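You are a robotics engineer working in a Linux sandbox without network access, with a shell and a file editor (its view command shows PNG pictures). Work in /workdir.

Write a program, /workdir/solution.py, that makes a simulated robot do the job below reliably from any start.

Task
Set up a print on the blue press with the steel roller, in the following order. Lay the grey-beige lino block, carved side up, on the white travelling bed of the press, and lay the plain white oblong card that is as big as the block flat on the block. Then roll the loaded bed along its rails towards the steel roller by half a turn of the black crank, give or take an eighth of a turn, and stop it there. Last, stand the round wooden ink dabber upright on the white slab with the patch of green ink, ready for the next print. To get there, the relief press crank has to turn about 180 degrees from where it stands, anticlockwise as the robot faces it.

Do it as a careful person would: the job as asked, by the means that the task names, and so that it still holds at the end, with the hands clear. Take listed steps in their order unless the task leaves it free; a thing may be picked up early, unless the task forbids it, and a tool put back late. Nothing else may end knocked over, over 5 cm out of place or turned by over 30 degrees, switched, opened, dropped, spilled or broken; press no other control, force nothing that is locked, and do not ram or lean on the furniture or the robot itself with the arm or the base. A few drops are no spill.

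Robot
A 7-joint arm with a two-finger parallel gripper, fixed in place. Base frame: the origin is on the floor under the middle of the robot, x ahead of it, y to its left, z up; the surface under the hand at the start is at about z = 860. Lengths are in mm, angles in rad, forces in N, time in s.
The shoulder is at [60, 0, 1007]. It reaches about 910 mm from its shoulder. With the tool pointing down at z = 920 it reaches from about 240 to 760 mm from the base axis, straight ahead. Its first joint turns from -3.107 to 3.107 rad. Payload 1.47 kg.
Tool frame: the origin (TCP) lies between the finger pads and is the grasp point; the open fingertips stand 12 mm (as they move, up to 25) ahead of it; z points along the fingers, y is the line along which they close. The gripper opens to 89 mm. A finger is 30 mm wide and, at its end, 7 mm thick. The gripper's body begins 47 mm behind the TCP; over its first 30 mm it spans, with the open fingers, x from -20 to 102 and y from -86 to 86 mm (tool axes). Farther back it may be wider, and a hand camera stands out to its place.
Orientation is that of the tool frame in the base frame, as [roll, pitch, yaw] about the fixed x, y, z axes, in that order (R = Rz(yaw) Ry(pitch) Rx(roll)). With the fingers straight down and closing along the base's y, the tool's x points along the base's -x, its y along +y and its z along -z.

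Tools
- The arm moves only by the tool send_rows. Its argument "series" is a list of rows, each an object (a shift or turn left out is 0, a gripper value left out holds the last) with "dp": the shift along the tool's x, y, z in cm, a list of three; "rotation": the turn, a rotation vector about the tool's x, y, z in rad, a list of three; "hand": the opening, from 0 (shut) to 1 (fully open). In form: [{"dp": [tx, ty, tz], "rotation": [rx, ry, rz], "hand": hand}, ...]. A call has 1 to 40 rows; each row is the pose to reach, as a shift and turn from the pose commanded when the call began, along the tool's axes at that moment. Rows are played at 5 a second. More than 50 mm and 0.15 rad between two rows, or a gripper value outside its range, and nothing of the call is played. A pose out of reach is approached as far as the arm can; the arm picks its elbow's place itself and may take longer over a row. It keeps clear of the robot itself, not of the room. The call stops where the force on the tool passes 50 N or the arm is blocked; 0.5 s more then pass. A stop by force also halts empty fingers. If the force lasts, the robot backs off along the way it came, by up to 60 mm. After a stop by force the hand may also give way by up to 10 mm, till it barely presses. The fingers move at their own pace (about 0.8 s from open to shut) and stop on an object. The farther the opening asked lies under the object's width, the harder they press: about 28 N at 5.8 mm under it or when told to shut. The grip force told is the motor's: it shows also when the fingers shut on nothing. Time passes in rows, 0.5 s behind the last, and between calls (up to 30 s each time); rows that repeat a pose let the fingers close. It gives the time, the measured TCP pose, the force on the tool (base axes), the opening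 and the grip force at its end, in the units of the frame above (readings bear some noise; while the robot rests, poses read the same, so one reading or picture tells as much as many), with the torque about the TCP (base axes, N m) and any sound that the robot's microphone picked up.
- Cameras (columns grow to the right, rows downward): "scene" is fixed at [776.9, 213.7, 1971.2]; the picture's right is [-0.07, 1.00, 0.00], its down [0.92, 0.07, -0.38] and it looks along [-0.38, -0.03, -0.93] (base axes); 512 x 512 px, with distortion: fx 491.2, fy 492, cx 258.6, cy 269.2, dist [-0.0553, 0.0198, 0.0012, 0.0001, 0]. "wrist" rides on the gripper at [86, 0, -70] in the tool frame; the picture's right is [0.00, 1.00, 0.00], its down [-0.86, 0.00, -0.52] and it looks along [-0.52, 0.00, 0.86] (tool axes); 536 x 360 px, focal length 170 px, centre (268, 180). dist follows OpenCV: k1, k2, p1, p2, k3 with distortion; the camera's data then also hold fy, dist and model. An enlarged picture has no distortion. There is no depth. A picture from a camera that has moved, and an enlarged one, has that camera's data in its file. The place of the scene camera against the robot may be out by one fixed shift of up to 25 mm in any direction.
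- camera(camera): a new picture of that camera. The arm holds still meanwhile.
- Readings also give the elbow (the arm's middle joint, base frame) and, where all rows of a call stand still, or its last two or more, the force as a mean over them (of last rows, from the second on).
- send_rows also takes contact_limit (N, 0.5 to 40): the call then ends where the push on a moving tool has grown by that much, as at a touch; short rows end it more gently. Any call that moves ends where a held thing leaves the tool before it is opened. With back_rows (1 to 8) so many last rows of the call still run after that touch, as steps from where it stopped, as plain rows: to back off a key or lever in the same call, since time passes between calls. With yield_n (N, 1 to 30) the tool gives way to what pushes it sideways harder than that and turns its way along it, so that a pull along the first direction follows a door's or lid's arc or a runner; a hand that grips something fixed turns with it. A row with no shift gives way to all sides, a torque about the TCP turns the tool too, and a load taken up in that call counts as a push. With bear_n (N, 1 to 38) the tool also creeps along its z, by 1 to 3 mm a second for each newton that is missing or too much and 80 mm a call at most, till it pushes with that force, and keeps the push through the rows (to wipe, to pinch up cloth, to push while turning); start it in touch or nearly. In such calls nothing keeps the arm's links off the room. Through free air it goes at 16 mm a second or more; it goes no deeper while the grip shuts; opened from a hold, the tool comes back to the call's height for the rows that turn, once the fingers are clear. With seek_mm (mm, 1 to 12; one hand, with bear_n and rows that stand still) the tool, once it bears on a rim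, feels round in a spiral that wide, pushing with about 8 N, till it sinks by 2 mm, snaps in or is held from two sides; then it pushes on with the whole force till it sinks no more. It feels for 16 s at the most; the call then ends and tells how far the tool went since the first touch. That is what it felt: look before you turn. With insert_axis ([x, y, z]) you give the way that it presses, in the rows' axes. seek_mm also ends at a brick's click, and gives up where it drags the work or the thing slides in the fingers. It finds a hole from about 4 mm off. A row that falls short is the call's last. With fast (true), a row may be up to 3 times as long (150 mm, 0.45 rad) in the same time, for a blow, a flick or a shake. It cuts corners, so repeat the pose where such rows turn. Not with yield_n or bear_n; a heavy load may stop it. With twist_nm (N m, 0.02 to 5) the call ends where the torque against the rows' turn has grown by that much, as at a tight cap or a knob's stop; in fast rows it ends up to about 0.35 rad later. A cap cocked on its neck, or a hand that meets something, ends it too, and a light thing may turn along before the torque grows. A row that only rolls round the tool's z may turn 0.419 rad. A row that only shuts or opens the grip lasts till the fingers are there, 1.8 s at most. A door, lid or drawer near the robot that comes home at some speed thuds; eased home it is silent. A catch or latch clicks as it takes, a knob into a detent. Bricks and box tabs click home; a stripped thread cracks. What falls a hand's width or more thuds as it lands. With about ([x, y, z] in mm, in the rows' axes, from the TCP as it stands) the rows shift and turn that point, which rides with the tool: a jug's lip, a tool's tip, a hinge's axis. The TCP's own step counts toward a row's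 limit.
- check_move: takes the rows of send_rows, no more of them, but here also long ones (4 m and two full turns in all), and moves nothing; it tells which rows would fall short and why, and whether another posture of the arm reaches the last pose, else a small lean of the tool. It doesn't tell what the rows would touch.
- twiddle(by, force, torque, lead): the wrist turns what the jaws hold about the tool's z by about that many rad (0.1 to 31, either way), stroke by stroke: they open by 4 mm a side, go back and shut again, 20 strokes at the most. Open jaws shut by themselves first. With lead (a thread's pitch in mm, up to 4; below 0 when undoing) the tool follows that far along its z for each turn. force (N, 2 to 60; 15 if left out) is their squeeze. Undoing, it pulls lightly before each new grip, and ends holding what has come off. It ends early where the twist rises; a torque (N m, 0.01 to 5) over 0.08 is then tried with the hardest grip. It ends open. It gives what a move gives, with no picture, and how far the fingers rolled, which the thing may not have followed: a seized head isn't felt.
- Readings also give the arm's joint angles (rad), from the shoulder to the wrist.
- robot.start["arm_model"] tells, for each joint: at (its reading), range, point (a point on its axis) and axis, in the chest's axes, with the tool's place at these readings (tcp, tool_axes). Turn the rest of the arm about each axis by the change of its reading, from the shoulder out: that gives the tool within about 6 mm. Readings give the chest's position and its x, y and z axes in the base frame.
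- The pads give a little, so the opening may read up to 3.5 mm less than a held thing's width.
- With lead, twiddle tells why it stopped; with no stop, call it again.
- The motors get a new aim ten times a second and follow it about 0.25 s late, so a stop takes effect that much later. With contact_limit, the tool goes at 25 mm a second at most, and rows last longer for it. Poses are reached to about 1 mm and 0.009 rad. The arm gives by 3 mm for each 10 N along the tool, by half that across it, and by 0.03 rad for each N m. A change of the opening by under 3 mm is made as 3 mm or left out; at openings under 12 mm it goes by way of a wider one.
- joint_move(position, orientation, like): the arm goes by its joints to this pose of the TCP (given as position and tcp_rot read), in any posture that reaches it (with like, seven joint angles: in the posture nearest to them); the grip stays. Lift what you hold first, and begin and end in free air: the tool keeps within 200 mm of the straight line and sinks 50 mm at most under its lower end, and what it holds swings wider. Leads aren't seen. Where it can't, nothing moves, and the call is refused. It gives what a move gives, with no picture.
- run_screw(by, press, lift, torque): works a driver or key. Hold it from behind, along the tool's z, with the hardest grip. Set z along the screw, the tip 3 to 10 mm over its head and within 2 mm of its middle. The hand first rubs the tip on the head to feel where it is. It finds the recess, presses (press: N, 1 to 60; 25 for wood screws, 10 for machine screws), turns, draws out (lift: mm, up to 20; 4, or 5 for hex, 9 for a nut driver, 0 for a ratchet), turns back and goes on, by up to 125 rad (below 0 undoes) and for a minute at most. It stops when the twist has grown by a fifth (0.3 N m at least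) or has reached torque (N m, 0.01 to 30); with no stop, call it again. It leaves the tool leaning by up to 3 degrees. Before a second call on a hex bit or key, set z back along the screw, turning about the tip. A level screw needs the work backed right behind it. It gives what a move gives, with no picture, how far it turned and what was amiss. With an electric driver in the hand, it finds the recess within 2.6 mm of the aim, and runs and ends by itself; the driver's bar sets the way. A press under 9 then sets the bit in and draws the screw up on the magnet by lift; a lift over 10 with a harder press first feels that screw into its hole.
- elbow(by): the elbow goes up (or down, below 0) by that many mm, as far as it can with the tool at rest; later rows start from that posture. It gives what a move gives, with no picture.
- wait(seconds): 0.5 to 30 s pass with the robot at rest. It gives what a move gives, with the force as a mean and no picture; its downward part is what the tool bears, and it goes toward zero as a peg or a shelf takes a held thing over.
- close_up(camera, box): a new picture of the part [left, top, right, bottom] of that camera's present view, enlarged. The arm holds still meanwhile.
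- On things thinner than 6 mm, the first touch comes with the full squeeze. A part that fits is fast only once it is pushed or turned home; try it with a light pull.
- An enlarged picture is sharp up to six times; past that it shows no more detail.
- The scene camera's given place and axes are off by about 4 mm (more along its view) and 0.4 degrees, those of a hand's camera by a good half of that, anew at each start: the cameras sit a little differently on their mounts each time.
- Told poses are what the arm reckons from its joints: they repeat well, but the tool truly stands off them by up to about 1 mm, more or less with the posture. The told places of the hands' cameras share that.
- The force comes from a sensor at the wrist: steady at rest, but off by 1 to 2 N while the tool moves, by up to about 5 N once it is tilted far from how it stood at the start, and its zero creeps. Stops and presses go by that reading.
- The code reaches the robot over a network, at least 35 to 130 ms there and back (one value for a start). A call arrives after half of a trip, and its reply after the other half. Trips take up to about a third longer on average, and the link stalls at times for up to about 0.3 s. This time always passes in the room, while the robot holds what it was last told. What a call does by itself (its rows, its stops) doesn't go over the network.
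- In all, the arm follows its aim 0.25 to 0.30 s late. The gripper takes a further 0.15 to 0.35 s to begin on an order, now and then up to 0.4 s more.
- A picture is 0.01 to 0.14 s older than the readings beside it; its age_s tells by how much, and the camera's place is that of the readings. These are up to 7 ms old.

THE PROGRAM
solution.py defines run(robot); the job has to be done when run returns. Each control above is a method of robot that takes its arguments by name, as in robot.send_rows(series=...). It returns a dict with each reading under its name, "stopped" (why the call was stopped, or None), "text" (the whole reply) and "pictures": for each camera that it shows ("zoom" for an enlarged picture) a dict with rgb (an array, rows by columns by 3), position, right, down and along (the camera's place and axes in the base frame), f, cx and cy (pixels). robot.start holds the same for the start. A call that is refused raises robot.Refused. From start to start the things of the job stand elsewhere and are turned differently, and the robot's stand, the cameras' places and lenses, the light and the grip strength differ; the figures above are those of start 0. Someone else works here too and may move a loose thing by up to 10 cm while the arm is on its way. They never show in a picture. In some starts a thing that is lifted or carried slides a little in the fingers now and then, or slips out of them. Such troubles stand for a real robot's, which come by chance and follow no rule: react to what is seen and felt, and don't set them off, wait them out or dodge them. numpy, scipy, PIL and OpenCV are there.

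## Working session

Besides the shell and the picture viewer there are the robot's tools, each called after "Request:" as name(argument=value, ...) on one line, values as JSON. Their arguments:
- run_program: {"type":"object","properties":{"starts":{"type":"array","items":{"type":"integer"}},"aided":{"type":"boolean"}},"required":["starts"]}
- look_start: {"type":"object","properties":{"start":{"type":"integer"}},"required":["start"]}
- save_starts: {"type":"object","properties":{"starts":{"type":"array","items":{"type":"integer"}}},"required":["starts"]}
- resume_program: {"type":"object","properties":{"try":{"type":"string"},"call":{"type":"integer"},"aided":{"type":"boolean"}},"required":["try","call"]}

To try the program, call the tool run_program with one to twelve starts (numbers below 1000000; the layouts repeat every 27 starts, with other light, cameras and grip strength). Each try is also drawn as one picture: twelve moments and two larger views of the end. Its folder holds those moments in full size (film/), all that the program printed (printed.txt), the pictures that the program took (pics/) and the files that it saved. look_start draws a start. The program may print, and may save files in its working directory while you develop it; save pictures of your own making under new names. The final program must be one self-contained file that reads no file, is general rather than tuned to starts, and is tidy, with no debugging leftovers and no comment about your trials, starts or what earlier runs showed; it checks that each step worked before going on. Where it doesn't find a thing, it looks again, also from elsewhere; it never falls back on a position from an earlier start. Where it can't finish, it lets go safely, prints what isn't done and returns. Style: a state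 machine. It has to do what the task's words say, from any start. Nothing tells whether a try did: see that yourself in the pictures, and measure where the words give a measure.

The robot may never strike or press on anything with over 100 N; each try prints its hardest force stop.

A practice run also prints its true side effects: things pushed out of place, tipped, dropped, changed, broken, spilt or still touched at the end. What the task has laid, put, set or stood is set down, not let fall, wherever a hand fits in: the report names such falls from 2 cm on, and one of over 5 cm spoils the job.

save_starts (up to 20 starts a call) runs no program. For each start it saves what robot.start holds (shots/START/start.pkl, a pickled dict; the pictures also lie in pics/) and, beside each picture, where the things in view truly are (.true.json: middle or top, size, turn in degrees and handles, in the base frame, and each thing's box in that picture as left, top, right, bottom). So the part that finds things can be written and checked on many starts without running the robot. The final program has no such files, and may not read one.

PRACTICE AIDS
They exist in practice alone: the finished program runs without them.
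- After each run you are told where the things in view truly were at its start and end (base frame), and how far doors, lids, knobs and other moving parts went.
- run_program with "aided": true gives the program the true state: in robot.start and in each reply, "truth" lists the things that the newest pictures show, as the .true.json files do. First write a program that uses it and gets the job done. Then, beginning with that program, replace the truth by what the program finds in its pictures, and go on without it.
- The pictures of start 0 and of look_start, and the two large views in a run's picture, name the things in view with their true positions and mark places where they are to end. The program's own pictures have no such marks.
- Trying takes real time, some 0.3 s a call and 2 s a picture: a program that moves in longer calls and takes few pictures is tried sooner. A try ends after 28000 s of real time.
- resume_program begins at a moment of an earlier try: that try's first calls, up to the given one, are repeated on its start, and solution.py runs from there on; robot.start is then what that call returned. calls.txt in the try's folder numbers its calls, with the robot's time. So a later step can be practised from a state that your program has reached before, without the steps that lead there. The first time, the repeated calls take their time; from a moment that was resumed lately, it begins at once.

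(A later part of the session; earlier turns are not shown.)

```bash
cd /workdir; cat src/d_vision.py
```

```text
# ---------------------------------------------------------------- seeing
# Colours are (lightness, warmth, pinkness) on a log scale, and are judged against the surface round a thing.

COLOUR_AXES = np.array([[1 / 3, 1, 1], [1 / 3, 0, -2], [1 / 3, -1, 1]], np.float32)

# Where a thing is seen; how well its colours and its outline show there, and how much of it is in sight (0 to 1).
Sighting = namedtuple("Sighting", "pose match support seen")


class View:
    """A picture placed in the arm's working frame; what the hand hides in a wrist picture is left out."""

    def __init__(self, picture, arm, from_wrist=True):
        self.eye = arm.axes.T @ (picture["position"] - arm.origin)
        self.frame = arm.axes.T @ np.column_stack([picture[axis] for axis in ("right", "down", "along")])
        self.focal = np.array([picture["f"], picture.get("fy", picture["f"])])
        self.centre = np.array([picture["cx"], picture["cy"]])
        self.distortion = picture.get("dist", (0.0,) * 5)
        blur = max(0.4, picture["f"] / 600) if from_wrist else 0.6
        self.image = np.log(cv2.GaussianBlur(picture["rgb"].astype(np.float32), (0, 0), blur) + 8) @ COLOUR_AXES
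        self.tool = arm.here.R
        if from_wrist:
            self.correct(arm.camera_error)
            self.hide_hand(arm.here._replace(gap=arm.reply["finger_gap"]))

    def correct(self, error):
        """Allows for a shift and a turn of the camera, given in the tool's frame."""
        self.eye = self.eye + self.tool @ error[:3]
        self.frame = Rotation.from_rotvec(self.tool @ error[3:]).as_matrix() @ self.frame

    def hide_hand(self, hand):
        p, R, gap = hand
        tip, swing = tip_length(gap), knuckle_angle(gap) + rad(27)
        knuckle_y, knuckle_z = 23 + 55 * np.sin(swing), 55 * np.cos(swing) - 97
        heel = [(gap / 2 - 1, tip - 52), (gap / 2 + 16, tip - 42)]
        finger = [(gap / 2 - 1, tip + 1), (gap / 2 + 7, tip + 1), (gap / 2 + 13, tip - 10)]
        knuckle = [(knuckle_y + 4, knuckle_z + 4), (knuckle_y + 8, knuckle_z - 10), (knuckle_y - 35, knuckle_z - 15)]
        hulls = [[(x, side * y, z) for x in (-15, 15) for y, z in heel + part]
                 for part in (finger, knuckle) for side in (-1, 1)]
        hulls.append([(x, y, z) for x, z in ((26, -48), (40, -80)) for y in (-70, 70)])
        for hull in hulls:
            self.hide(placed(np.array(hull), p, R))

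    def hide(self, corners):
        """Leaves out what a convex body with those corners hides."""
        pixels, hidden = self.pixels(corners), np.zeros(self.image.shape[:2], np.uint8)
        if np.isfinite(pixels).all():
            cv2.fillConvexPoly(hidden, cv2.convexHull(pixels.astype(np.int32)), 1)
        self.image[hidden > 0] = np.nan

    def pixels(self, points):
        x, y, depth = np.moveaxis((points - self.eye) @ self.frame, -1, 0)
        x, y = (np.clip(value / np.maximum(depth, 1.0), -9, 9) for value in (x, y))
        k1, k2, p1, p2, k3 = self.distortion
        r2 = np.minimum(x * x + y * y, 1.0)
        radial = 1 + r2 * (k1 + r2 * (k2 + r2 * k3))
        bent = np.stack([x * radial + 2 * p1 * x * y + p2 * (r2 + 2 * x * x),
                         y * radial + 2 * p2 * x * y + p1 * (r2 + 2 * y * y)], -1)
        return np.where(depth[..., None] > 1, bent * self.focal + self.centre, np.nan)

    def colours(self, points):
        """The colours at which points [..., n, 3] are seen; NaN out of sight."""
        pixels = np.nan_to_num(self.pixels(points), nan=-9).astype(np.float32)
        found = cv2.remap(self.image, pixels.reshape(-1, *pixels.shape[-2:]), None, cv2.INTER_LINEAR,
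                          borderValue=(np.nan,) * 3)
        return found.reshape(points.shape)

    def surface(self, zone, z):
        """The commonest colour in a zone (x from, x to, y from, y to) at that height; NaN out of sight."""
        colours = self.colours(grid(zone, 5.0, z)).reshape(-1, 3)
        colours = colours[np.isfinite(colours[:, 0])]
        return np.median(colours, 0) if len(colours) > 50 else np.full(3, np.nan)


def grid(zone, step, z):
    """Points [y, x] that cover a zone."""
    x, y = np.meshgrid(np.arange(zone[0], zone[1], step), np.arange(zone[2], zone[3], step))
    return np.stack([x, y, np.full(x.shape, z)], -1)


def around(place, reach):
    return place[0] - reach, place[0] + reach, place[1] - reach, place[1] + reach


def all_of(*margins):
    """Evidence from -1 to 1 that all the margins are positive; 0 where nothing is seen."""
    return np.nan_to_num(np.tanh(np.min(margins, 0))).astype(np.float32)


def woodiness(colour):
    """Warmth, allowing for the way in which wood pales in bright light."""
    return colour[..., 1] + 0.35 * np.maximum(colour[..., 0], -0.4)


def like_lino(colour):
    light, warmth, pink = np.moveaxis(colour, -1, 0)
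    return all_of((-0.055 - woodiness(colour)) / 0.06, (0.41 - light + warmth) / 0.05, (light + 0.9) / 0.2,
                  (warmth + 0.36) / 0.05, (0.07 - np.abs(pink + 0.01)) / 0.02)


def like_lino_on_white(colour):
    return all_of((colour[..., 1] - 0.1) / 0.04, (-0.2 - colour[..., 0]) / 0.1, (colour[..., 0] + 1.3) / 0.2)


def like_paper(colour):
    light, warmth, pink = np.moveaxis(colour, -1, 0)
    return all_of((light - warmth - 0.4) / 0.12, (-0.14 - warmth) / 0.06, (light - 0.02) / 0.1, (pink + 0.07) / 0.03)


def like_bench(colour):
    return all_of((woodiness(colour) + 0.13) / 0.04, (0.05 - colour[..., 2]) / 0.02, (colour[..., 0] + 1.2) / 0.2)


def like_dark_wood(colour):
    light, warmth, pink = np.moveaxis(np.nan_to_num(colour), -1, 0)
    return np.clip([(-0.3 - light) / 0.6, (warmth + 0.2) / 0.15, 0.4 + pink / 0.17], 0, 1).prod(0)


def like_black(colour):
    return all_of((-0.55 - colour[..., 0]) / 0.3, (colour[..., 1] + 0.75) / 0.1)


def best_matches(layers, zone, step, reach, yaws, count):
    """The best poses in the zone, well apart, each with its score.

    A layer is (evidence on the zone's grid widened by `reach`, function that weighs points in the thing's frame)."""
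    span = np.arange(-round(reach / step), round(reach / step) + 1) * step
    points = np.stack([*np.meshgrid(span, span), np.zeros((len(span),) * 2)], -1)
    scores = np.array([sum(cv2.matchTemplate(np.float32(evidence), np.float32(weigh(points @ yawed(yaw))), cv2.TM_CCORR)
                           for evidence, weigh in layers) for yaw in yaws])
    best, found = scores.max(0), []
    for _ in range(count):
        row, column = np.unravel_index(best.argmax(), best.shape)
        pose = np.array([zone[0] + column * step, zone[2] + row * step, yaws[scores[:, row, column].argmax()]])
        found.append((best[row, column], pose))
        cv2.circle(best, (int(column), int(row)), int(12 / step) + 4, -9, -1)
    return found


def widened(zone, step, reach, z):
    reach = round(reach / step) * step
    return grid(np.add(zone, (-reach, reach + step, -reach, reach + step)), step, z)


def balanced(inside, outside):
    return inside / inside.sum() / 2 - outside / outside.sum() / 2


def edge_offsets(view, middles, normals, lengths, reach, scale):
    """For each piece of edge: how far out along its normal the colour within gives way, and how clearly.

    `scale` is what counts as a clear change in each of the colour's three parts."""
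    out = np.arange(-reach - 3, reach + 3.1, 0.5)
    along = np.cross(UP, normals)[:, None] * np.outer(lengths, np.linspace(-0.4, 0.4, 9))[..., None]
    points = (middles[:, None] + along)[:, :, None] + normals[:, None, None] * out[:, None]
    colours = view.colours(points.reshape(len(middles), -1, 3)).reshape(points.shape).mean(1)
    seen = np.isfinite(colours).all((1, 2))
    offsets, strengths = np.zeros(len(middles)), np.full(len(middles), np.nan)
    if seen.any():
        ratio = np.exp((colours[seen] - np.median(colours[seen, :3], (0, 1))) @ np.linalg.inv(COLOUR_AXES))
        unlike = np.linalg.norm((ratio - 1) @ COLOUR_AXES / scale, axis=-1)
        rise = 4 * gaussian_filter1d(unlike, 2.0, order=1, mode="nearest")
        best = (rise[:, 6:-6] / (1 + unlike[:, :-12])).argmax(1) + 6
        near = np.abs(np.arange(len(out)) - best[:, None]) <= 4
        steep = near * np.maximum(rise - 0.6 * (rise * near).max(1, keepdims=True), 1e-6)
        pieces = np.arange(len(best))
        offsets[seen] = steep @ out / steep.sum(1)
        strengths[seen] = np.maximum(unlike[pieces, best + 3], unlike[pieces, best + 6]) - unlike[pieces, best - 6]
    return offsets, strengths


def pieces_of(corners, count):
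    """Cuts level edges, from corner to corner with the thing on the left, into (middle, outward normal, length)."""
    pieces = []
    for a, b in zip(np.array(corners[:-1], float), np.array(corners[1:], float)):
        length = np.linalg.norm(b - a)
        pieces += [(a + t * (b - a), np.cross(b - a, UP) / length, 0.9 * length / count)
                   for t in 0.04 + 0.92 * (np.arange(count) + 0.5) / count]
    return pieces


def measure_pieces(view, pieces, scale, pose, reach):
    """Of the pieces in sight, for a thing at `pose`: places, normals, offsets, strengths, and how the offsets
    grow with the thing's x, y, yaw (by 1/50 rad) and with the blur that swells it."""
    middles, normals, lengths = (np.array(column) for column in zip(*pieces))
    middles, normals = middles @ yawed(pose[2]).T, normals @ yawed(pose[2]).T
    rows = np.column_stack([normals[:, :2], np.cross(middles, normals)[:, 2] / 50, np.ones(len(pieces))])
    middles = middles + at_height(pose, 0)
    offsets, strengths = edge_offsets(view, middles, normals, lengths, reach, scale)
    return [column[np.isfinite(strengths)] for column in (middles, normals, offsets, strengths, rows)]


def best_change(rows, offsets, strengths, reach, stiffness):
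    """The change of the unknowns that explains the offsets, bar stray ones, and which pieces bear it out."""
    change = np.zeros(len(stiffness))
    for tolerance in reach / np.array([1, 1.5, 2, 2]):
        weights = np.clip(strengths - 0.4, 0, 1.5) / (1 + ((offsets - rows @ change) / tolerance) ** 2) ** 2
        change = np.linalg.solve(rows.T * weights @ rows + np.diag(stiffness), rows.T * weights @ offsets)
    return change, (strengths > 0.9) & (np.abs(offsets - rows @ change) < 2.2)


class Oblong:
    """A flat thing, known by its four edges and by its colour, which a round patch in the middle doesn't share."""

    def __init__(self, half, height, evidence, scale, patch=0.0):
        self.half, self.height, self.evidence, self.scale, self.patch = half, height, evidence, scale, patch

    def weigh(self, points):
        out, radius = (np.abs(points[..., :2]) - self.half).max(-1), np.linalg.norm(points, axis=-1)
        return balanced((out < 0) & (radius >= self.patch * 1.1), (out > 1) & (out < 11) | (radius < self.patch * 0.8))

    def weigh_rim(self, points):
        off = np.abs((np.abs(points[..., :2]) - self.half).max(-1))
        return balanced(off < 2.5, (off > 5) & (off < 11))

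    def fit(self, view, pose, level, reaches=(8.0, 4.0, 3.0)):
        """Moves the outline from `pose` on to the picture's edges: the new pose, its support, and how much is seen."""
        pieces = pieces_of(outline((0, 0, 0), self.half, level + self.height)[[0, 1, 2, 3, 0]], 4)
        for reach in reaches:
            _, _, offsets, strengths, rows = measure_pieces(view, pieces, self.scale, pose, reach)
            change, shown = best_change(rows, offsets, strengths, reach, (0.03, 0.03, 0.03, 3))
            pose = pose + change[:3] / (1, 1, 50)
        return pose, shown.sum() / max(len(shown), 1), len(shown) / len(pieces)

    def sightings(self, view, zone, level, surface):
        """The likeliest places in the zone, for a thing that rests at `level` on a surface of that colour."""
        step, reach = 3.0, np.hypot(*self.half) + 12
        colours = view.colours(widened(zone, step, reach, level + self.height)) - surface
        change = np.linalg.norm(np.gradient(colours / self.scale, axis=(0, 1)), axis=(0, 3))
        layers = [(0.75 * self.evidence(colours), self.weigh), (all_of(change / 0.6), self.weigh_rim)]
        for match, pose in best_matches(layers, zone, step, reach, rad(np.arange(-90, 90, 5)), 4):
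            pose, support, seen = self.fit(view, pose, level)
            yield Sighting(pose, match, support, seen)


class Dabber:
    """It is known by its dark round foot, part of which the handle hides."""

    FOOT_Z, REACH = 12.0, 36.0
    HANDLE = ((26, 11), (40, 9), (55, 11), (70, 13), (80, 14), (92, 9))         # height, radius

    def handle_mask(self, points, eye):
        """Which points of the foot's plane the handle hides; they and the eye are given from the foot's middle."""
        hidden = np.zeros(points.shape[:-1], bool)
        for height, radius in self.HANDLE:
            spread = eye[2] / (eye[2] - height + self.FOOT_Z)
            hidden |= np.linalg.norm(points[..., :2] - eye[:2] * (1 - spread), axis=-1) < radius * spread + 1
        return hidden

    def weigh(self, points, eye=None):
        out = np.linalg.norm(points, axis=-1) - DABBER_RADIUS
        shown = True if eye is None else ~self.handle_mask(points, eye)
        return balanced((out < -0.5) & (out > -12) & shown, (out > 0.5) & (out < 8) & shown)

    def sightings(self, view, zone, level, surface):
        def best(zone, step, weigh, count):
            evidence = like_dark_wood(view.colours(widened(zone, step, self.REACH, level + self.FOOT_Z)) - surface)
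            return best_matches([(evidence, weigh)], zone, step, self.REACH, [0.0], count)

        rim = DABBER_RADIUS * heading(np.arange(17) * np.pi / 8)
        for _, rough in best(zone, 3.0, self.weigh, 4):
            eye = view.eye - at_height(rough, level + self.FOOT_Z)
            match, pose = best(around(rough, 16), 1.0, lambda points: self.weigh(points, eye), 1)[0]
            middle = at_height(pose, level + self.FOOT_Z)
            normals = rim[~self.handle_mask(1.15 * rim, view.eye - middle)] / DABBER_RADIUS
            inner, outer = (view.colours(middle + normals[None] * (DABBER_RADIUS + out))[0] for out in (-3, 3))
            step = (like_dark_wood(inner - surface) - like_dark_wood(outer - surface) > 0.3) | ((outer - inner)[:, 0] > 0.25)
            seen = np.isfinite(inner + outer)[:, 0]
            yield Sighting(pose, 2.9 * match, step[seen].sum() / max(seen.sum(), 1), seen.sum() / max(len(seen), 6))


LOOKS = {"slab": Oblong(SLAB_HALF, SLAB_THICKNESS, like_paper, (0.12, 0.08, 0.07), patch=45.0),
         "block": Oblong(SHEET_HALF - 1.5, THICKNESS["block"], like_lino, (0.25, 0.08, 0.07)),
         "card": Oblong(SHEET_HALF, THICKNESS["card"], like_paper, (0.12, 0.08, 0.07)),
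         "dabber": Dabber()}
BLOCK_ON_BED = Oblong(SHEET_HALF - 1.5, THICKNESS["block"], like_lino_on_white, (0.15, 0.08, 0.1))
CARD_ON_BLOCK = Oblong(SHEET_HALF, THICKNESS["card"], None, (0.05, 0.08, 0.1))


def likeliest(sightings, leniency=0.0):
    """The best of the sightings that are good enough, or None."""
    good = [one for one in sightings if one.match > 0.42 and one.seen > 0.6
            and min(one.support - 0.6, one.match + one.support - 1.25) > -leniency]
    return max(good, key=lambda one: one.match + one.support * np.sqrt(one.seen), default=None)


def spot_stack(view, near, bed_x, white):
    """The poses of the card and of the block under it, near a pose on the bed; None if no card shows there."""
    def card_rim(points):
        out = (np.abs(points[..., :2]) - SHEET_HALF).max(-1)
        return balanced((out < 0) & (out > -6), (out > 0) & (out < 4))

    step, reach, level = 1.5, 85.0, BED_Z + THICKNESS["block"]
    zone, yaws = around(near, 48), near[2] + rad(np.arange(-30, 31, 2))
    colours = view.colours(widened(zone, step, reach, level)) - white
    paper = np.nan_to_num(np.clip(colours[..., 0] / 0.25, -1, 0.3) - np.clip(colours[..., 1] / 0.15, 0, 1))
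    card, support, _ = CARD_ON_BLOCK.fit(view, best_matches([(paper, card_rim)], zone, step, reach, yaws, 1)[0][1],
                                         level, (4.0, 3.0))
    points = widened(zone, step, reach, level)
    out = (np.abs((points - at_height(card, level)) @ yawed(card[2]))[..., :2] - SHEET_HALF).max(-1)
    lino = like_lino_on_white(colours)
    if support < 0.55 or (lino[out < -3] > 0).mean() > 0.15:
        return None

    def block_top(points):
        return (np.abs(points[..., :2]) <= SHEET_HALF).all(-1)

    on_bed = (np.abs(points[..., :2] - (bed_x, 0)) < BED_HALF - 4).all(-1)
    bare = np.where(out > 0, np.where(on_bed, lino, -0.2), 0.01)
    return card, best_matches([(bare, block_top)], zone, step, reach, card[2] + rad(np.arange(-30, 31)), 1)[0][1]


def shows_carving(view, pose, level):
    """Whether the lightness varies over the middle of the block, whose back is plain."""
    points = placed(grid((-42, 42, -26, 26), 1.0, THICKNESS["block"]), at_height(pose, level), yawed(pose[2]))
    light = view.colours(points)[..., 0]
    light = np.where(np.isfinite(light), light, np.nanmedian(light))
    return np.median(np.abs(cv2.GaussianBlur(light, (0, 0), 1.5) - cv2.GaussianBlur(light, (0, 0), 8))) > 0.018


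def spot_press(views, zone, step, yaws):
    """The press's rough pose in the zone, by its blue foot and its white bed, and how well it matches (to 1)."""
    def within(points, *parts):
        x, y = points[..., 0], points[..., 1]
        return np.any([(x > x0) & (x < x1) & (y > y0) & (y < y1) for x0, x1, y0, y1 in parts], 0)

    def foot(points):
        return balanced(within(points, (-288, 293, -116, -98), (70, 293, -116, 60)),
                        within(points, (-288, 335, -160, -120), (300, 335, -120, 60)))

    def bed(points):
        return balanced(within(points, (-280, -55, -88, 88)),
                        within(points, (-310, 290, -120, -96), (-310, -288, -96, 88), (70, 290, -96, 88)))

    reach, blue, white = 375.0, 0.0, 0.0
    for view in views:
        low, high = (view.colours(widened(zone, step, reach, z)) for z in (BENCH_Z + 12, BED_Z))
        usual = np.nanmedian(view.image[..., 0])
        blue += all_of((-0.2 - low[..., 1]) / 0.15, (usual - 0.2 - low[..., 0]) / 0.2) / len(views)
        white += all_of((0.24 - np.abs(high[..., 1])) / 0.06, (high[..., 0] - usual + 0.1) / 0.15) / len(views)
    match, pose = best_matches([(blue / 2, foot), (white / 2, bed)], zone, step, reach, yaws, 1)[0]
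    return pose, match


def fit_press(views, pose):
    """The press's exact pose and the error of the hand's camera, by the edges of the foot and of the bed in
    several views; and their support. The views are corrected on the way."""
    foot = [piece for corners, count in (([(-285, -114.5), (-60, -114.5)], 6), ([(60, -114.5), (285, -114.5)], 6),
                                         ([(290, -60), (290, 60)], 4))
            for piece in pieces_of([(x, y, BENCH_Z + 12.5) for x, y in corners], count)]
    bed = pieces_of(outline((BED_X, 0, 0), BED_HALF, BED_Z)[[0, 1, 2, 3, 0]], 6)
    error, units = np.zeros(6), np.array([1, 1, 1, 400, 400, 400])
    stiffness = np.array([0.01, 0.01, 0.01, 2, 1, 1, 0.5, 3, 3, 3])
    for reach in (16.0, 8.0, 4.0, 3.0):
        found = []
        for view, (pieces, scale) in product(views, ((foot, (0.5, 0.5, 2.0)), (bed, (0.15, 0.2, 0.2)))):
            places, normals, offsets, strengths, rows = measure_pieces(view, pieces, scale, pose, reach)
            rays = places - view.eye
            slopes = (rays * normals).sum(1) / rays[:, 2]        # above 0 the side under the edge shows
            by_shift = np.outer(slopes, UP) - normals
            by_error = np.hstack([by_shift @ view.tool, np.cross(rays, by_shift) @ view.tool])
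            found.append([part[slopes < 0.1] for part in
                          (np.hstack([rows, by_error / units]), offsets + by_error @ error, strengths)])
        change, shown = best_change(*map(np.concatenate, zip(*found)), reach, stiffness)
        for view in views:
            view.correct(change[4:] / units - error)
        pose, error = pose + change[:3] / (1, 1, 50), change[4:] / units
    return pose, error, shown.sum() / max(len(shown), 40)


def straight_edge(view, corners, count, scale):
    """How far outward of the corners' line an edge is seen; None where it doesn't show."""
    middles, normals, lengths = (np.array(column) for column in zip(*pieces_of(corners, count)))
    offsets, strengths = edge_offsets(view, middles, normals, lengths, 7.0, scale)
    offsets = offsets[strengths > 0.9]
    agreeing = np.abs(offsets - offsets[:, None]) < 1.5
    if len(offsets) == 0 or agreeing.sum(1).max() < max(3, count / 4):
        return None
    return offsets[agreeing[agreeing.sum(1).argmax()]].mean()


def steepest_rise(profile, width):
    """Where the profile rises most, comparing `width` values on either side."""
    return np.convolve(profile, np.repeat([1, -1], width), "valid").argmax() + width


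def spot_bench_edge(view, wood, xs, ys):
    """The y of the bench's front edge in that stretch, or None."""
    points = grid((*xs, *ys), 2.0, BENCH_Z)
    y = points[steepest_rise(like_bench(view.colours(points) - wood).mean(1), 6), 0, 1] - 1
    offset = straight_edge(view, [(x, y, BENCH_Z) for x in xs], int((xs[1] - xs[0]) / 25), (0.25, 0.08, 0.06))
    return None if offset is None else y - offset


def bed_colour(view, x):
    """The colour of the bed's long margins, between x and the roller."""
    colours = view.colours(np.concatenate([grid((x, -55, y, y + 18), 3.0, BED_Z) for y in (-84, 66)])).reshape(-1, 3)
    return np.nanmedian(colours[np.argsort(-colours[:, 0])[:len(colours) // 2]], 0)


def spot_bed(view):
    """The x of the bed's middle, by its left end, or None."""
    points = grid((-340, -70, -70, 10), 2.0, BED_Z)
    colours = view.colours(points) - bed_colour(view, -150)
    white = all_of((colours[..., 0] + 0.35) / 0.1, (0.15 - np.abs(colours[..., 1])) / 0.05)
    x = points[0, steepest_rise(white.mean(0), 12), 0] - 1
    offset = straight_edge(view, [(x, y, BED_Z) for y in (10, -75)], 6, (0.15, 0.2, 0.2))
    return None if offset is None else x - offset + BED_HALF[0]


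def spot_crank(view, wood, near):
    """The crank's angle: the given one, or one near it where its black handle shows clearly."""
    angles = near + rad(np.arange(-12.0, 13.0))
    y, out = (part.ravel() for part in np.meshgrid(np.arange(HANDLE_Y[0] - 14, -132, 3), np.arange(-22.0, 23, 2)))
    axis = handle_point(angles[:, None], y)
    across = np.cross(axis - view.eye, (0, 1, 0))
    points = axis + out[:, None] * across / np.linalg.norm(across, axis=-1, keepdims=True)
    beyond = np.maximum(np.abs(out) - HANDLE_RADIUS, HANDLE_Y[0] - y)
    scores = gaussian_filter1d(like_black(view.colours(points) - wood) @ balanced(beyond < -1, beyond > 2), 2)
    return angles[scores.argmax()] if scores.max() > 0.55 else near
```

```bash
cd /workdir; sed -n 1,260p src/e_job.py
```

```text
# ---------------------------------------------------------------- the job

STEPS = ("the block is not laid on the bed", "the card is not laid on the block",
         "the crank is not turned by half a turn", "the dabber does not stand on the slab")
MOST_VISITS = {"slide_sheet": 16, "pry_sheet": 4, "clear_card": 4, "part_sheets": 6, "lay_sheet": 9, "square_sheet": 7,
               "turn_crank": 6, "move_dabber": 5, "recover": 8}
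BLOCK_SHIFT = -5.0            # the block lies a little left of the bed's middle, to stay short of the roller
CARD_SHORT = 1.5              # the card is laid this much short, so that any error is on the near side
PRY_Y = -101.0                # a fingertip fits on the press's foot here, in front of the rail
PRY_DRIFT = np.array([0.72, -0.2, -0.0045])      # how a sheet's pose changes for each mm that it is pried along x
GRIP_HEIGHT = 72.0            # on the dabber, over its foot


class Job:
    """A state machine: each state is a method that gives the next one, and the last gives None."""

    def __init__(self, robot):
        self.robot, self.arm = robot, Arm(robot)
        self.step = 0                    # index into STEPS
        self.visits = Counter()
        self.places = {}                 # name: (x, y, yaw) as last seen
        self.levels = {}                 # name: height of what the thing rests on
        self.doubts = {}                 # name: the pose at which it last seemed to have moved
        self.pushes = []                 # from where, and on which side, a sheet has been pushed
        self.edges = []                  # measurements of the y of the bench's front
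        self.carved_side_up = True
        self.crank = self.crank_start = self.bed_x = self.chart = None

    def run(self):
        state = self.find_press
        try:
            while state:
                self.visits[self.step, state.__name__] += 1
                if self.visits[self.step, state.__name__] > MOST_VISITS.get(state.__name__, np.inf):
                    raise GiveUp("too many tries")
                try:
                    state = state()
                except (Trouble, self.robot.Refused) as trouble:
                    print(f"{state.__name__}: {trouble}")
                    state = self.recover
        except GiveUp as reason:
            try:
                self.let_go()
            except (Trouble, self.robot.Refused) as trouble:
                print(f"The hand could not be drawn back: {trouble}")
            print(f"Not finished ({reason}): " + "; ".join(STEPS[self.step:]) + ".")

    # ---- what is known of the room

    @property
    def edge(self):
        return float(np.median(self.edges)) if self.edges else -420.0

    @property
    def sheet(self):
        return ("block", "card")[self.step]

    def loose_boxes(self, *without):
        shapes = {"block": [(SHEET_HALF, THICKNESS["block"])], "card": [(SHEET_HALF, THICKNESS["card"])],
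                  "slab": [(SLAB_HALF, SLAB_THICKNESS)], "dabber": [((22, 22), 25.0), ((13, 13), DABBER_HEIGHT + 1)]}
        return [standing(pose, half, self.levels[name], height) for name, pose in self.places.items()
                if name not in without for half, height in shapes[name]]

    def fixed_boxes(self):
        angles = np.arange(0, 2 * np.pi, 0.5) if self.crank is None else [self.crank]
        return furniture(self.edge) + [one for angle in angles for one in crank_boxes(angle)]

    def boxes(self, *without):
        return [bench(self.edge)] + self.fixed_boxes() + self.loose_boxes(*without)

    def block_is_on_card(self, margin):
        """Whether the block lies over the card, if that were wider all round by the margin."""
        block = self.places["block"]
        under = placed(grid((-60, 61, -45, 46), 5.0, -25.0), at_height(block, BENCH_Z), yawed(block[2]))
        return clearance(self.loose_boxes("block", "dabber", "slab"), under).min() < margin

    def approach(self, paths, costs, purpose, boxes=None):
        """Rises, and goes to the start of the best of the paths; gives its index."""
        self.rise()
        index = self.arm.approach(boxes or self.boxes(), paths, costs)
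        if index is None:
            raise Trouble(f"no way for the arm to {purpose}")
        return index

    def rise(self):
        """Takes the hand up to travelling height by the roomiest way."""
        here = self.arm.here
        if here.p[2] > TRAVEL_Z - 30 and here.p[1] < -180:
            return
        paths = [[here] * 4 + [self.arm.overhead(here)]]
        for back, front, up in product((0.0, 40.0), (0.0, 60.0, 130.0), (12.0, 70.0)):
            first = shifted(here, 12 * UP - back * here.R[:, 2])
            second = shifted(first, (0, -min(front, max(first.p[1] + 340, 0)), 0))
            paths.append([here, first, second, shifted(second, up * UP), self.arm.overhead(second)])
        p, R, gap = subdivide(paths, 15.0, 0.15)
        crowding = (np.maximum(25 - hand_room(self.boxes(), p, R, gap), 0) ** 2).sum(1)
        detour = np.linalg.norm(np.diff(p, axis=1), axis=2).sum(1)
        strain = self.arm.model.follow([], np.tile(self.arm.posture, (len(paths), 1)), p[:, 3:], R[:, 3:])
        self.arm.move(paths[np.argmin(crowding + detour + 100 * np.minimum(strain, 20))][1:], slack=30.0)

    # ---- the states that take stock

    def find_press(self):
        """Finds the press roughly, from afar, and makes its frame the working one."""
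        arm = self.arm
        for turn in (-0.7, -0.7, 0.0):
            views = [View(self.robot.camera(camera="scene")["pictures"]["scene"], arm, from_wrist=False), self.view()]
            pose, match = spot_press(views, around(arm.model.shoulder, 1000), 12.0, rad(np.arange(0, 360, 5)))
            if match > 0.4:
                arm.move_frame(pose)
                return self.measure_press
            posture = arm.posture + turn * np.eye(7)[0]
            _, _, tcp, tool = arm.model.chain(posture[None])
            arm.swing(Way(tcp[0], tool[0], arm.gap), posture)
        raise GiveUp("the press is nowhere to be seen")

    def measure_press(self):
        """Views the press from three sides, to set the working frame exactly and to true up the hand's camera."""
        views = [self.look(np.array([x, y, BED_Z]), turn, distance) for x, y, turn, distance in
                 ((0, -140, 0.0, 330.0), (-150, -60, 1.6, 290.0), (-180, -60, -1.6, 290.0))]
        pose, error, support = fit_press(views, spot_press(views, around((0, 0), 60), 3.0, rad(np.arange(-8, 9)))[0])
        if support < 0.65:
            raise Trouble("the press can't be made out")
        self.arm.move_frame(pose)
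        self.arm.camera_error += error
        self.locate_crank()
        self.crank_start = self.crank
        return self.survey_bench

    def survey_bench(self):
        """Finds the bench's edge and all that lies on the bench."""
        for x, turn in ((30, 0.0), (-100, 0.6), (150, -0.6)):
            view = self.look(np.array([x, -250.0, BENCH_Z]), turn, 400.0)
            edge = spot_bench_edge(view, self.wood(view), (BENCH_LEFT + 30, 400), (-480, -260))
            if edge is not None:
                break
        else:
            raise GiveUp("the bench's edge can't be made out")
        self.edges.append(edge)
        self.notice(view)
        for name in LOOKS:
            if (name not in self.places or name == "dabber") and not self.locate_on_bench(name):
                raise GiveUp(f"the {name} is nowhere to be seen")
        return self.find_sheet

    # ---- the states of a sheet

    def find_sheet(self):
        name = self.sheet
        self.locate_sheet(name)
        if self.levels[name] > BENCH_Z:
            return self.check_sheet
        if name == "block" and self.block_is_on_card(margin=-2.5):
            return self.part_sheets
        over_edge = any(Pinch.is_possible(self.places[name], self.edge, side) for side in (1, -1))
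        return self.lay_sheet if over_edge else self.slide_sheet

    def push_paths(self, planner, push):
        """The hand's paths for a push, in every stance and with several ways in and out, and their costs."""
        side, bend, length = push
        track, paths, costs = push_track(planner.start, side, bend, length, 9), [], []
        for stance in STANCES:
            cost = planner.stance_cost(stance, track, side, bend)
            stroke = [Way(p, R, stance.gap) for p, R in zip(*stance.poses(planner.name, track, side, bend))]
            off = shifted(stroke[-1], 3 * UP - 5 * heading(track[-1, 2] + side * QUARTER))
            first, midway, last = (shifted(way, 12 * UP) for way in (stroke[0], stroke[5], off))
            from_above = [[way, way, shifted(way, 15 * UP - 35 * way.R[:, 2])] for way in (first, last)]
            from_front = [[way, way, shifted(way, (0, min(-310 - way.p[1], 0), 0))] for way in (first, last)]
            ways_in = (from_above[0], from_front[0], [first, midway, from_front[1][2]])
            for (k, way_in), (m, way_out) in product(enumerate(ways_in), enumerate((from_above[1], from_front[1]))):
                paths.append([*way_in[::-1], *stroke, off, *way_out])
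                costs.append(cost + 0.1 * (k + m))
        return paths, costs

    def planner(self, name, *without):
        self.chart = self.chart or EdgeChart(self.arm, [bench(self.edge)] + self.fixed_boxes(), self.edge,
                                             np.array([self.bed_x + BLOCK_SHIFT, 0.0, BED_Z]))
        return SlidePlanner(name, self.places[name], self.fixed_boxes(), self.loose_boxes(name, *without),
                            self.edge, self.chart)

    def try_push(self, planner, pushes):
        """Makes the first of the pushes for which the arm has a way; tells whether there was one."""
        name, arm = planner.name, self.arm
        in_vain = Counter(side for place, side in self.pushes if apart(place, planner.start) < 5)
        self.rise()
        for push in sorted(pushes, key=lambda push: in_vain[push[0]] // 2)[:25]:
            paths, costs = self.push_paths(planner, push)
            index = arm.approach(self.boxes(name), paths, costs)
            if index is not None:
                break
        else:
            return False
        self.pushes.append((planner.start, push[0]))
        way_in, stroke, way_out = paths[index][:3], paths[index][3:-4], paths[index][-4:]
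        arm.move(way_in[1:])
        free_force = arm.reply["ft_force"][2]
        landed = arm.feel_down(stroke[0].p[2], 5.0, 3.0) and arm.here.p[2] < stroke[0].p[2] + 3.5
        if self.has_moved(name) or not landed:
            arm.move(way_in[::-1])
            return True
        arm.scrape(stroke, free_force)
        self.places[name] = slid(self.places[name], *push)
        arm.move(way_out)
        return True

    def slide_sheet(self):
        """Makes the first push of a plan that brings the sheet over the bench's edge."""
        planner = self.planner(self.sheet)
        if self.try_push(planner, planner.plan()):
            return self.find_sheet
        if len(self.span_on_foot()):
            return self.pry_sheet
        if self.sheet == "block" and self.planner("block", "card").plan():
            return self.clear_card
        raise Trouble(f"no push brings the {self.sheet} to the bench's edge")

    def span_on_foot(self):
        """The places along the front rail where a fingertip on the press's foot would meet the sheet."""
        line = grid((-330, 330, PRY_Y, PRY_Y + 1), 1.0, BENCH_Z)[0]
        return line[clearance([standing(self.places[self.sheet], SHEET_HALF, BENCH_Z, 20.0)], line) < 4]

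    def pry_sheet(self):
        """Turns a sheet off the press's foot: a fingertip runs along the rail and pushes its far corner."""
        name, span, paths, costs = self.sheet, self.span_on_foot(), [], []
        for sense, length in product((1, -1), (40.0, 65.0, 95.0, 130.0)):
            course, ahead = QUARTER - sense * QUARTER, np.array([sense, 0.0, 0.0])
            sweep = self.places[name] + np.outer(np.linspace(0, length, 8), PRY_DRIFT * (sense, 1, sense))
            room = clearance(self.loose_boxes(name), outline(sweep, SHEET_HALF, BENCH_Z - 25)).min(1)
            cost = (shortfall(room.min(), 30.0, min(room[0] - 2, 15.0)) - length / 30
                    + shortfall(sweep[-1, 0] - BENCH_LEFT, 130.0, 70.0))
            for lean, facing in product(rad([33, 37, 41, 46]), (0, np.pi)):
                R = leaning(QUARTER, lean) @ leaning(course, -rad(12)) @ upright(course + facing)
                touch = Way(at_height(span[::sense][0], FOOT_Z) + pushing_offset(R, 0.0, ahead, 0.5), R, 0.0)
                stroke = [shifted(touch, along * ahead) for along in (-RUN_UP, length)]
                paths.append([shifted(stroke[0], (0, -30, 45)), *stroke, shifted(stroke[-1], (-5 * sense, -30, 45))])
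                costs.append(cost + lean)
        _, *stroke, away = paths[self.approach(paths, costs, f"pry the {name} off the press", self.boxes(name))]
        self.arm.wipe(stroke)
        self.arm.move([away], slack=15.0)
        return self.find_sheet

    def clear_card(self):
        """Pushes the card out of the block's way."""
        planner = self.planner("card")
        if not self.try_push(planner, planner.plan_aside(self.places["block"][0])):
            raise Trouble("the card is in the block's way")
        self.locate_sheet("card")
        return self.find_sheet

    def part_sheets(self):
        """Gets the block off the card: the fingers spread, one bearing on the card and one against the block."""
        arm, block, card = self.arm, self.places["block"], self.places["card"]
        others, paths, costs = self.fixed_boxes() + self.loose_boxes("block", "card"), [], []
        gaps = np.linspace(0.0, 72.0, 19)
        for side, offset, share, facing in product(range(4), np.arange(-0.8, 0.9, 0.2), (0.0, 0.5, 1.0), (1, -1)):
            course = block[2] + side * QUARTER
            out = heading(course)
            spot = (at_height(block, BENCH_Z + THICKNESS["card"]) + (SHEET_HALF[side % 2] + 20) * out
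                    + offset * SHEET_HALF[1 - side % 2] * heading(course + QUARTER))
            ends = np.array([block - (1 - share) * gaps[-1] * out, card + share * gaps[-1] * out])
```

```bash
cd /workdir; sed -n 261,520p src/e_job.py
```

```text
            hold = -clearance([standing(card, SHEET_HALF, BENCH_Z, 1.0)], spot - 25 * UP)
            inset = min(spot[1] + share * gaps[-1] * out[1], *ends[:, 1], *(ends[:, 0] - BENCH_LEFT + self.edge))
            ways = []
            for gap in gaps:
                R = leaning(course, -2.5 / (gap + 12)) @ upright(course - facing * QUARTER)
                ways.append(Way(spot + share * gap * out - R @ (0, -facing * (gap / 2 + 6), tip_length(gap)), R, gap))
            paths.append([shifted(ways[0], 40 * UP), *ways, shifted(ways[-1], 40 * UP)])
            costs.append(shortfall(hold, 12.0, 1.0) + shortfall(inset - self.edge, 50.0, 15.0) + abs(offset) + share
                         + shortfall(clearance(others, outline(ends, SHEET_HALF, BENCH_Z - 25)).min(), 20.0, -3.0)
                         + (block - card) @ out / 30)
        _, *stroke, away = paths[self.approach(paths, costs, "part block and card", self.boxes("block", "card"))]
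        arm.wipe(stroke, extra_force=5.0)
        arm.move([away])
        return self.find_sheet

    def sheet_target(self):
        """Where the sheet belongs, and the height of what it lies on there."""
        if self.sheet == "block":
            return np.array([self.bed_x + BLOCK_SHIFT, 0.0, 0.0]), BED_Z
        x, y, yaw = self.places["block"]
        return np.array([x, y, wrap(yaw, np.pi)]), BED_Z + THICKNESS["block"]

    def lay_sheet(self):
        """Pinches the sheet at the bench's edge, carries it to the bed and lays it down."""
        name, arm = self.sheet, self.arm
        pose, (target, level), boxes = self.places[name], self.sheet_target(), self.boxes(name)
        end_course = target[2] + QUARTER
        end = at_height(target, level) - CARD_SHORT * (name == "card") * heading(end_course)
        rolls = (0.0,) if name == "card" or self.carved_side_up else (np.pi, -np.pi)
        transfers, costs = [], []
        for side, lane, rise, dip, roll in product((1, -1), (-270.0, -215.0), (22.0, 118.0), (LAY_DIP, rad(65)), rolls):
            if Pinch.is_possible(pose, self.edge, side):
                transfer = Transfer(name, pose, self.edge, end, end_course, side, lane, BENCH_Z + rise, dip, roll)
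                transfers.append(transfer)
                costs.append(2 * shortfall(transfer.sheet_room(boxes), 20.0, 6.0) + rise / 100 + 0.5 * (dip > LAY_DIP))
        self.rise()
        index = arm.approach(boxes, [transfer.path for transfer in transfers], costs)
        if index is None:
            if self.chart:
                self.chart.failures.append(pose)
            return self.slide_sheet
        pinch, down, lift, carry = (getattr(transfers[index], part) for part in ("pinch", "down", "lift", "carry"))
        arm.move(down[1:])
        if self.has_moved(name):
            arm.move(down[::-1])
            return self.find_sheet
        arm.move(lift, step=8.0)
        arm.grip(0.0)
        if not arm.holding:
            arm.move(lift[-3::-1], step=10.0)
            arm.move(down[::-1])
            return self.find_sheet
        del self.places[name]
        arm.move(carry, step=25.0)
        self.put_sheet_down(pinch, end, end_course)
        self.places[name], self.levels[name] = target, level
        return self.find_sheet

    def put_sheet_down(self, pinch, middle, course):
        """Feels for the support with the sheet's far edge, then lowers the near edge and draws the fingers out."""
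        arm = self.arm
        if not arm.holding:
            raise Trouble("the sheet is no longer in the fingers")
        expected = pinch.held(middle, course, LAY_DIP).p[2]
        if not arm.feel_down(expected, 12.0, 1.5):
            raise Trouble("the sheet found no support")
        early = arm.here.p[2] - expected
        pinch.depth = np.clip(pinch.depth - early / np.sin(LAY_DIP), 3.0, 42.0)
        touch = pinch.held(middle, course, LAY_DIP)
        arm.move([shifted(arm.here, 4 * UP), shifted(touch, 4 * UP), shifted(touch, 0.5 * UP)], step=8.0)
        arm.move(pinch.let_down(middle, course), step=6.0)

    def misfit(self):
        """For the side where the sheet stands farthest over its place: how far, the way to push, and where."""
        target, _ = self.sheet_target()
        corners = (outline(self.places[self.sheet], SHEET_HALF, 0.0)[:4] - at_height(target, 0))
        worst = []
        for side in range(4):
            course = target[2] + side * QUARTER
            over, left = -corners @ heading(course) - SHEET_HALF[side % 2], corners @ heading(course + QUARTER)
            a, b = np.argsort(-over)[:2]
            turn = (over[a] - over[b]) / (left[a] - left[b])
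            room = SHEET_HALF[1 - side % 2] - 18
            lever = np.clip(1500 * turn / max((over[a] + over[b]) / 2, 1.0), -room, room)
            spot = (at_height(target, BED_Z) - SHEET_HALF[side % 2] * heading(course)
                    + ((left[a] + left[b]) / 2 + lever) * heading(course + QUARTER))
            worst.append((over[a], course, spot))
        return max(worst, key=lambda entry: entry[0])

    def check_sheet(self):
        if not self.carved_side_up:
            raise GiveUp("the block lies face down on the bed")
        squared = self.visits[self.step, "square_sheet"]
        if self.misfit()[0] > {"block": 14.0, "card": 5.0}[self.sheet] + max(0, 2.5 * (squared - 2)):
            return self.square_sheet
        self.step += 1
        return self.find_sheet if self.step == 1 else self.find_crank

    def square_sheet(self):
        """Pushes the side that stands over back to where it belongs, with shut fingers."""
        arm, (over, course, spot) = self.arm, self.misfit()
        ahead = heading(course)
        # A finger that hangs over the card's edge pinches it on to the block; one that leans far back rides up on it.
        hands = [(leaning(course + QUARTER, aside) @ leaning(course, CHAMFER * (k % 2) - overhang)
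                  @ upright(course + k * QUARTER), 1.5 * abs(aside) + 4 * overhang)
                 for aside, overhang, k in product(rad([0, -18, 18, -32, 32]), rad([-4, 5, 15, 25, 35]), range(4))
                 if k % 2 == 0 or overhang > rad(10)]
        paths = []
        for R, _ in hands:
            end = Way(spot + 1.5 * UP + pushing_offset(R, 0.0, ahead, 5.0) + ahead, R, 0.0)
            start = shifted(end, -(over + 1 + RUN_UP) * ahead)
            above = shifted(start, 40 * UP)
            paths.append([above, start, end, shifted(end, -6 * ahead), above])
        index = self.approach(paths, [cost for _, cost in hands], f"square the {self.sheet}", self.boxes(self.sheet))
        above, start, end, off, _ = paths[index]
        arm.move([shifted(start, 14 * UP)])
        touched = arm.feel_down(start.p[2] - 1.5, 4.0, 3.0)
        rise = (arm.here.p - start.p)[2]
        if touched and rise > 2.5:
            raise Trouble("the fingers came down on something")
        level = (1.5 + rise if touched else 0.0) * UP
        arm.move([shifted(way, level) for way in (start, end)], step=0.9)      # a brisk push tips the card up
        arm.move([shifted(off, level), above], step=10.0)
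        return self.find_sheet

    # ---- the crank

    def find_crank(self):
        self.locate_crank()
        if abs(self.crank - self.crank_start - np.pi) > rad(15):
            return self.turn_crank
        self.step += 1
        return self.find_dabber

    def turn_crank(self):
        """Takes the handle between the fingers and leads it round its circle."""
        arm, goal = self.arm, self.crank_start + np.pi
        circle = handle_point(np.linspace(self.crank, goal, 31), HANDLE_Y[0] + 20)
        hands = [(upright(-QUARTER, -rad(lean)), lean / 100) for lean in (20, 30, 40)]
        hands += [(upright(QUARTER, rad(lean)), lean / 100) for lean in (50, 60, 68)]
        paths = []
        for R, _ in hands:
            ways = [Way(point - 6 * R[:, 2], R, 2 * HANDLE_RADIUS) for point in circle]
            first, last = ways[0]._replace(gap=56.0), ways[-1]._replace(gap=44.0)
            before, after = shifted(first, -65 * R[:, 2]), shifted(last, -45 * R[:, 2] - (0, 35, 0))
            clear = shifted(after, (0, -30, 60))
            paths.append([before, first, *ways, last, after, clear])
        boxes = [bench(self.edge), box((-14, 14), (-126, -112), (CRANK_Z - 14, CRANK_Z + 14))]
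        index = self.approach(paths, [cost for _, cost in hands], "turn the crank",
                              boxes + furniture(self.edge) + self.loose_boxes())
        _, first, *ways, last, after, clear = paths[index]
        arm.move([first], step=15.0)
        arm.grip(2 * HANDLE_RADIUS - 4)
        for arc in (ways[1:11], ways[11:21], ways[21:]):
            in_hand = arm.reply["finger_gap"] > arm.gap + 1.2
            if not in_hand or arm.try_move([way._replace(gap=arm.gap) for way in arc], step=12.0, slack=20.0):
                break
        arm.grip(last.gap)
        arm.move([shifted(arm.here, after.p - last.p), shifted(arm.here, clear.p - last.p)], slack=25.0)
        return self.find_crank

    # ---- the dabber

    def find_dabber(self):
        self.locate_dabber()
        if self.levels["dabber"] > BENCH_Z and apart(self.places["dabber"], self.places["slab"]) < 20:
            self.step += 1
            return self.finish
        return self.move_dabber

    def dabber_track(self):
        """The places of the TCP as it carries the dabber: low over the bench, then up and over the slab."""
        source = at_height(self.places["dabber"], self.levels["dabber"] + GRIP_HEIGHT)
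        goal = at_height(self.places["slab"], BENCH_Z + SLAB_THICKNESS + GRIP_HEIGHT)
        low, high = source[2] + 7, goal[2] + 26
        corner = source if apart(source, goal) < 170 else np.array([source[0], min(source[1], -225.0), 0.0])
        near = goal + (corner - goal) * min(125.0 / apart(corner, goal), 1.0)
        return [source, *(at_height(point, low) for point in (source, corner, near)),
                at_height(near, high), at_height(goal, high), goal]

    def move_dabber(self):
        """Takes the dabber by its handle, carries it to the slab and stands it on the ink."""
        arm, track = self.arm, self.dabber_track()
        outward = np.arctan2(*(track[-1] - arm.model.shoulder)[1::-1])
        self.rise()
        for lean in rad([12, 28, 42, 55]):
            paths, costs = [], []
            for facing, start, turn in product((0, np.pi), rad(np.arange(-30, 181, 35)), (0, -0.5, 0.5)):
                first, last = (upright(course + facing, lean * np.cos(facing)) for course in (start, outward + turn))
                ways = [Way(p, R, gap) for p, R, gap in zip(track, [first] * 3 + [last] * 4, [60.0] + [0.0] * 5 + [60.0])]
                before, after = (shifted(way, -55 * way.R[:, 2] + 30 * UP) for way in (ways[0], ways[-1]))
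                paths.append([before, *ways, after])
                costs.append(0.3 * abs(start - outward - turn) + 0.3 * abs(turn) + 0.1 * facing)
            index = arm.approach(self.boxes("dabber"), paths, costs)
            if index is not None:
                break
        else:
            raise Trouble("no way for the arm to move the dabber")
        before, take, *carry, over, put, after = paths[index]
        if self.has_moved("dabber"):
            return self.find_dabber
        arm.move([take], step=15.0)
        arm.grip(0.0)
        if not arm.holding:
            arm.move([take, before])
            return self.find_dabber
        del self.places["dabber"]
        arm.move(carry, step=25.0)
        if self.has_moved("slab"):
            raise Trouble("the slab has been moved")
        arm.move([over], step=25.0)
        if not arm.holding or not arm.feel_down(put.p[2], 14.0, 3.0):
            raise Trouble("the dabber didn't come down on the slab")
        arm.move([shifted(arm.here, 0.8 * UP)])
        arm.grip(put.gap)
        self.places["dabber"], self.levels["dabber"] = self.places["slab"], BENCH_Z + SLAB_THICKNESS
        arm.move([shifted(arm.here, after.p - put.p)], step=20.0)
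        return self.find_dabber

    # ---- mishaps and the end

    def let_go(self):
        """Sets down whatever is in the fingers and draws the hand back."""
        arm = self.arm
        if arm.holding:
            arm.feel_down(BENCH_Z + 10, 0.0, 2.0)
        arm.grip(max(arm.gap, 44.0))
        if arm.here.p[2] < TRAVEL_Z - 60:
            arm.try_move([shifted(arm.here, -35 * arm.here.R[:, 2] + 10 * UP)], step=10.0)
        self.rise()

    def recover(self):
        self.let_go()
        if self.crank_start is None:
            return self.find_press
        if not self.visits[0, "find_sheet"]:
            return self.survey_bench
        return (self.find_sheet, self.find_sheet, self.find_crank, self.find_dabber, self.finish)[self.step]

    def finish(self):
        self.rise()
        print("Done: the block and the card lie on the bed, the crank is turned and the dabber stands on the ink.")
        return None
```

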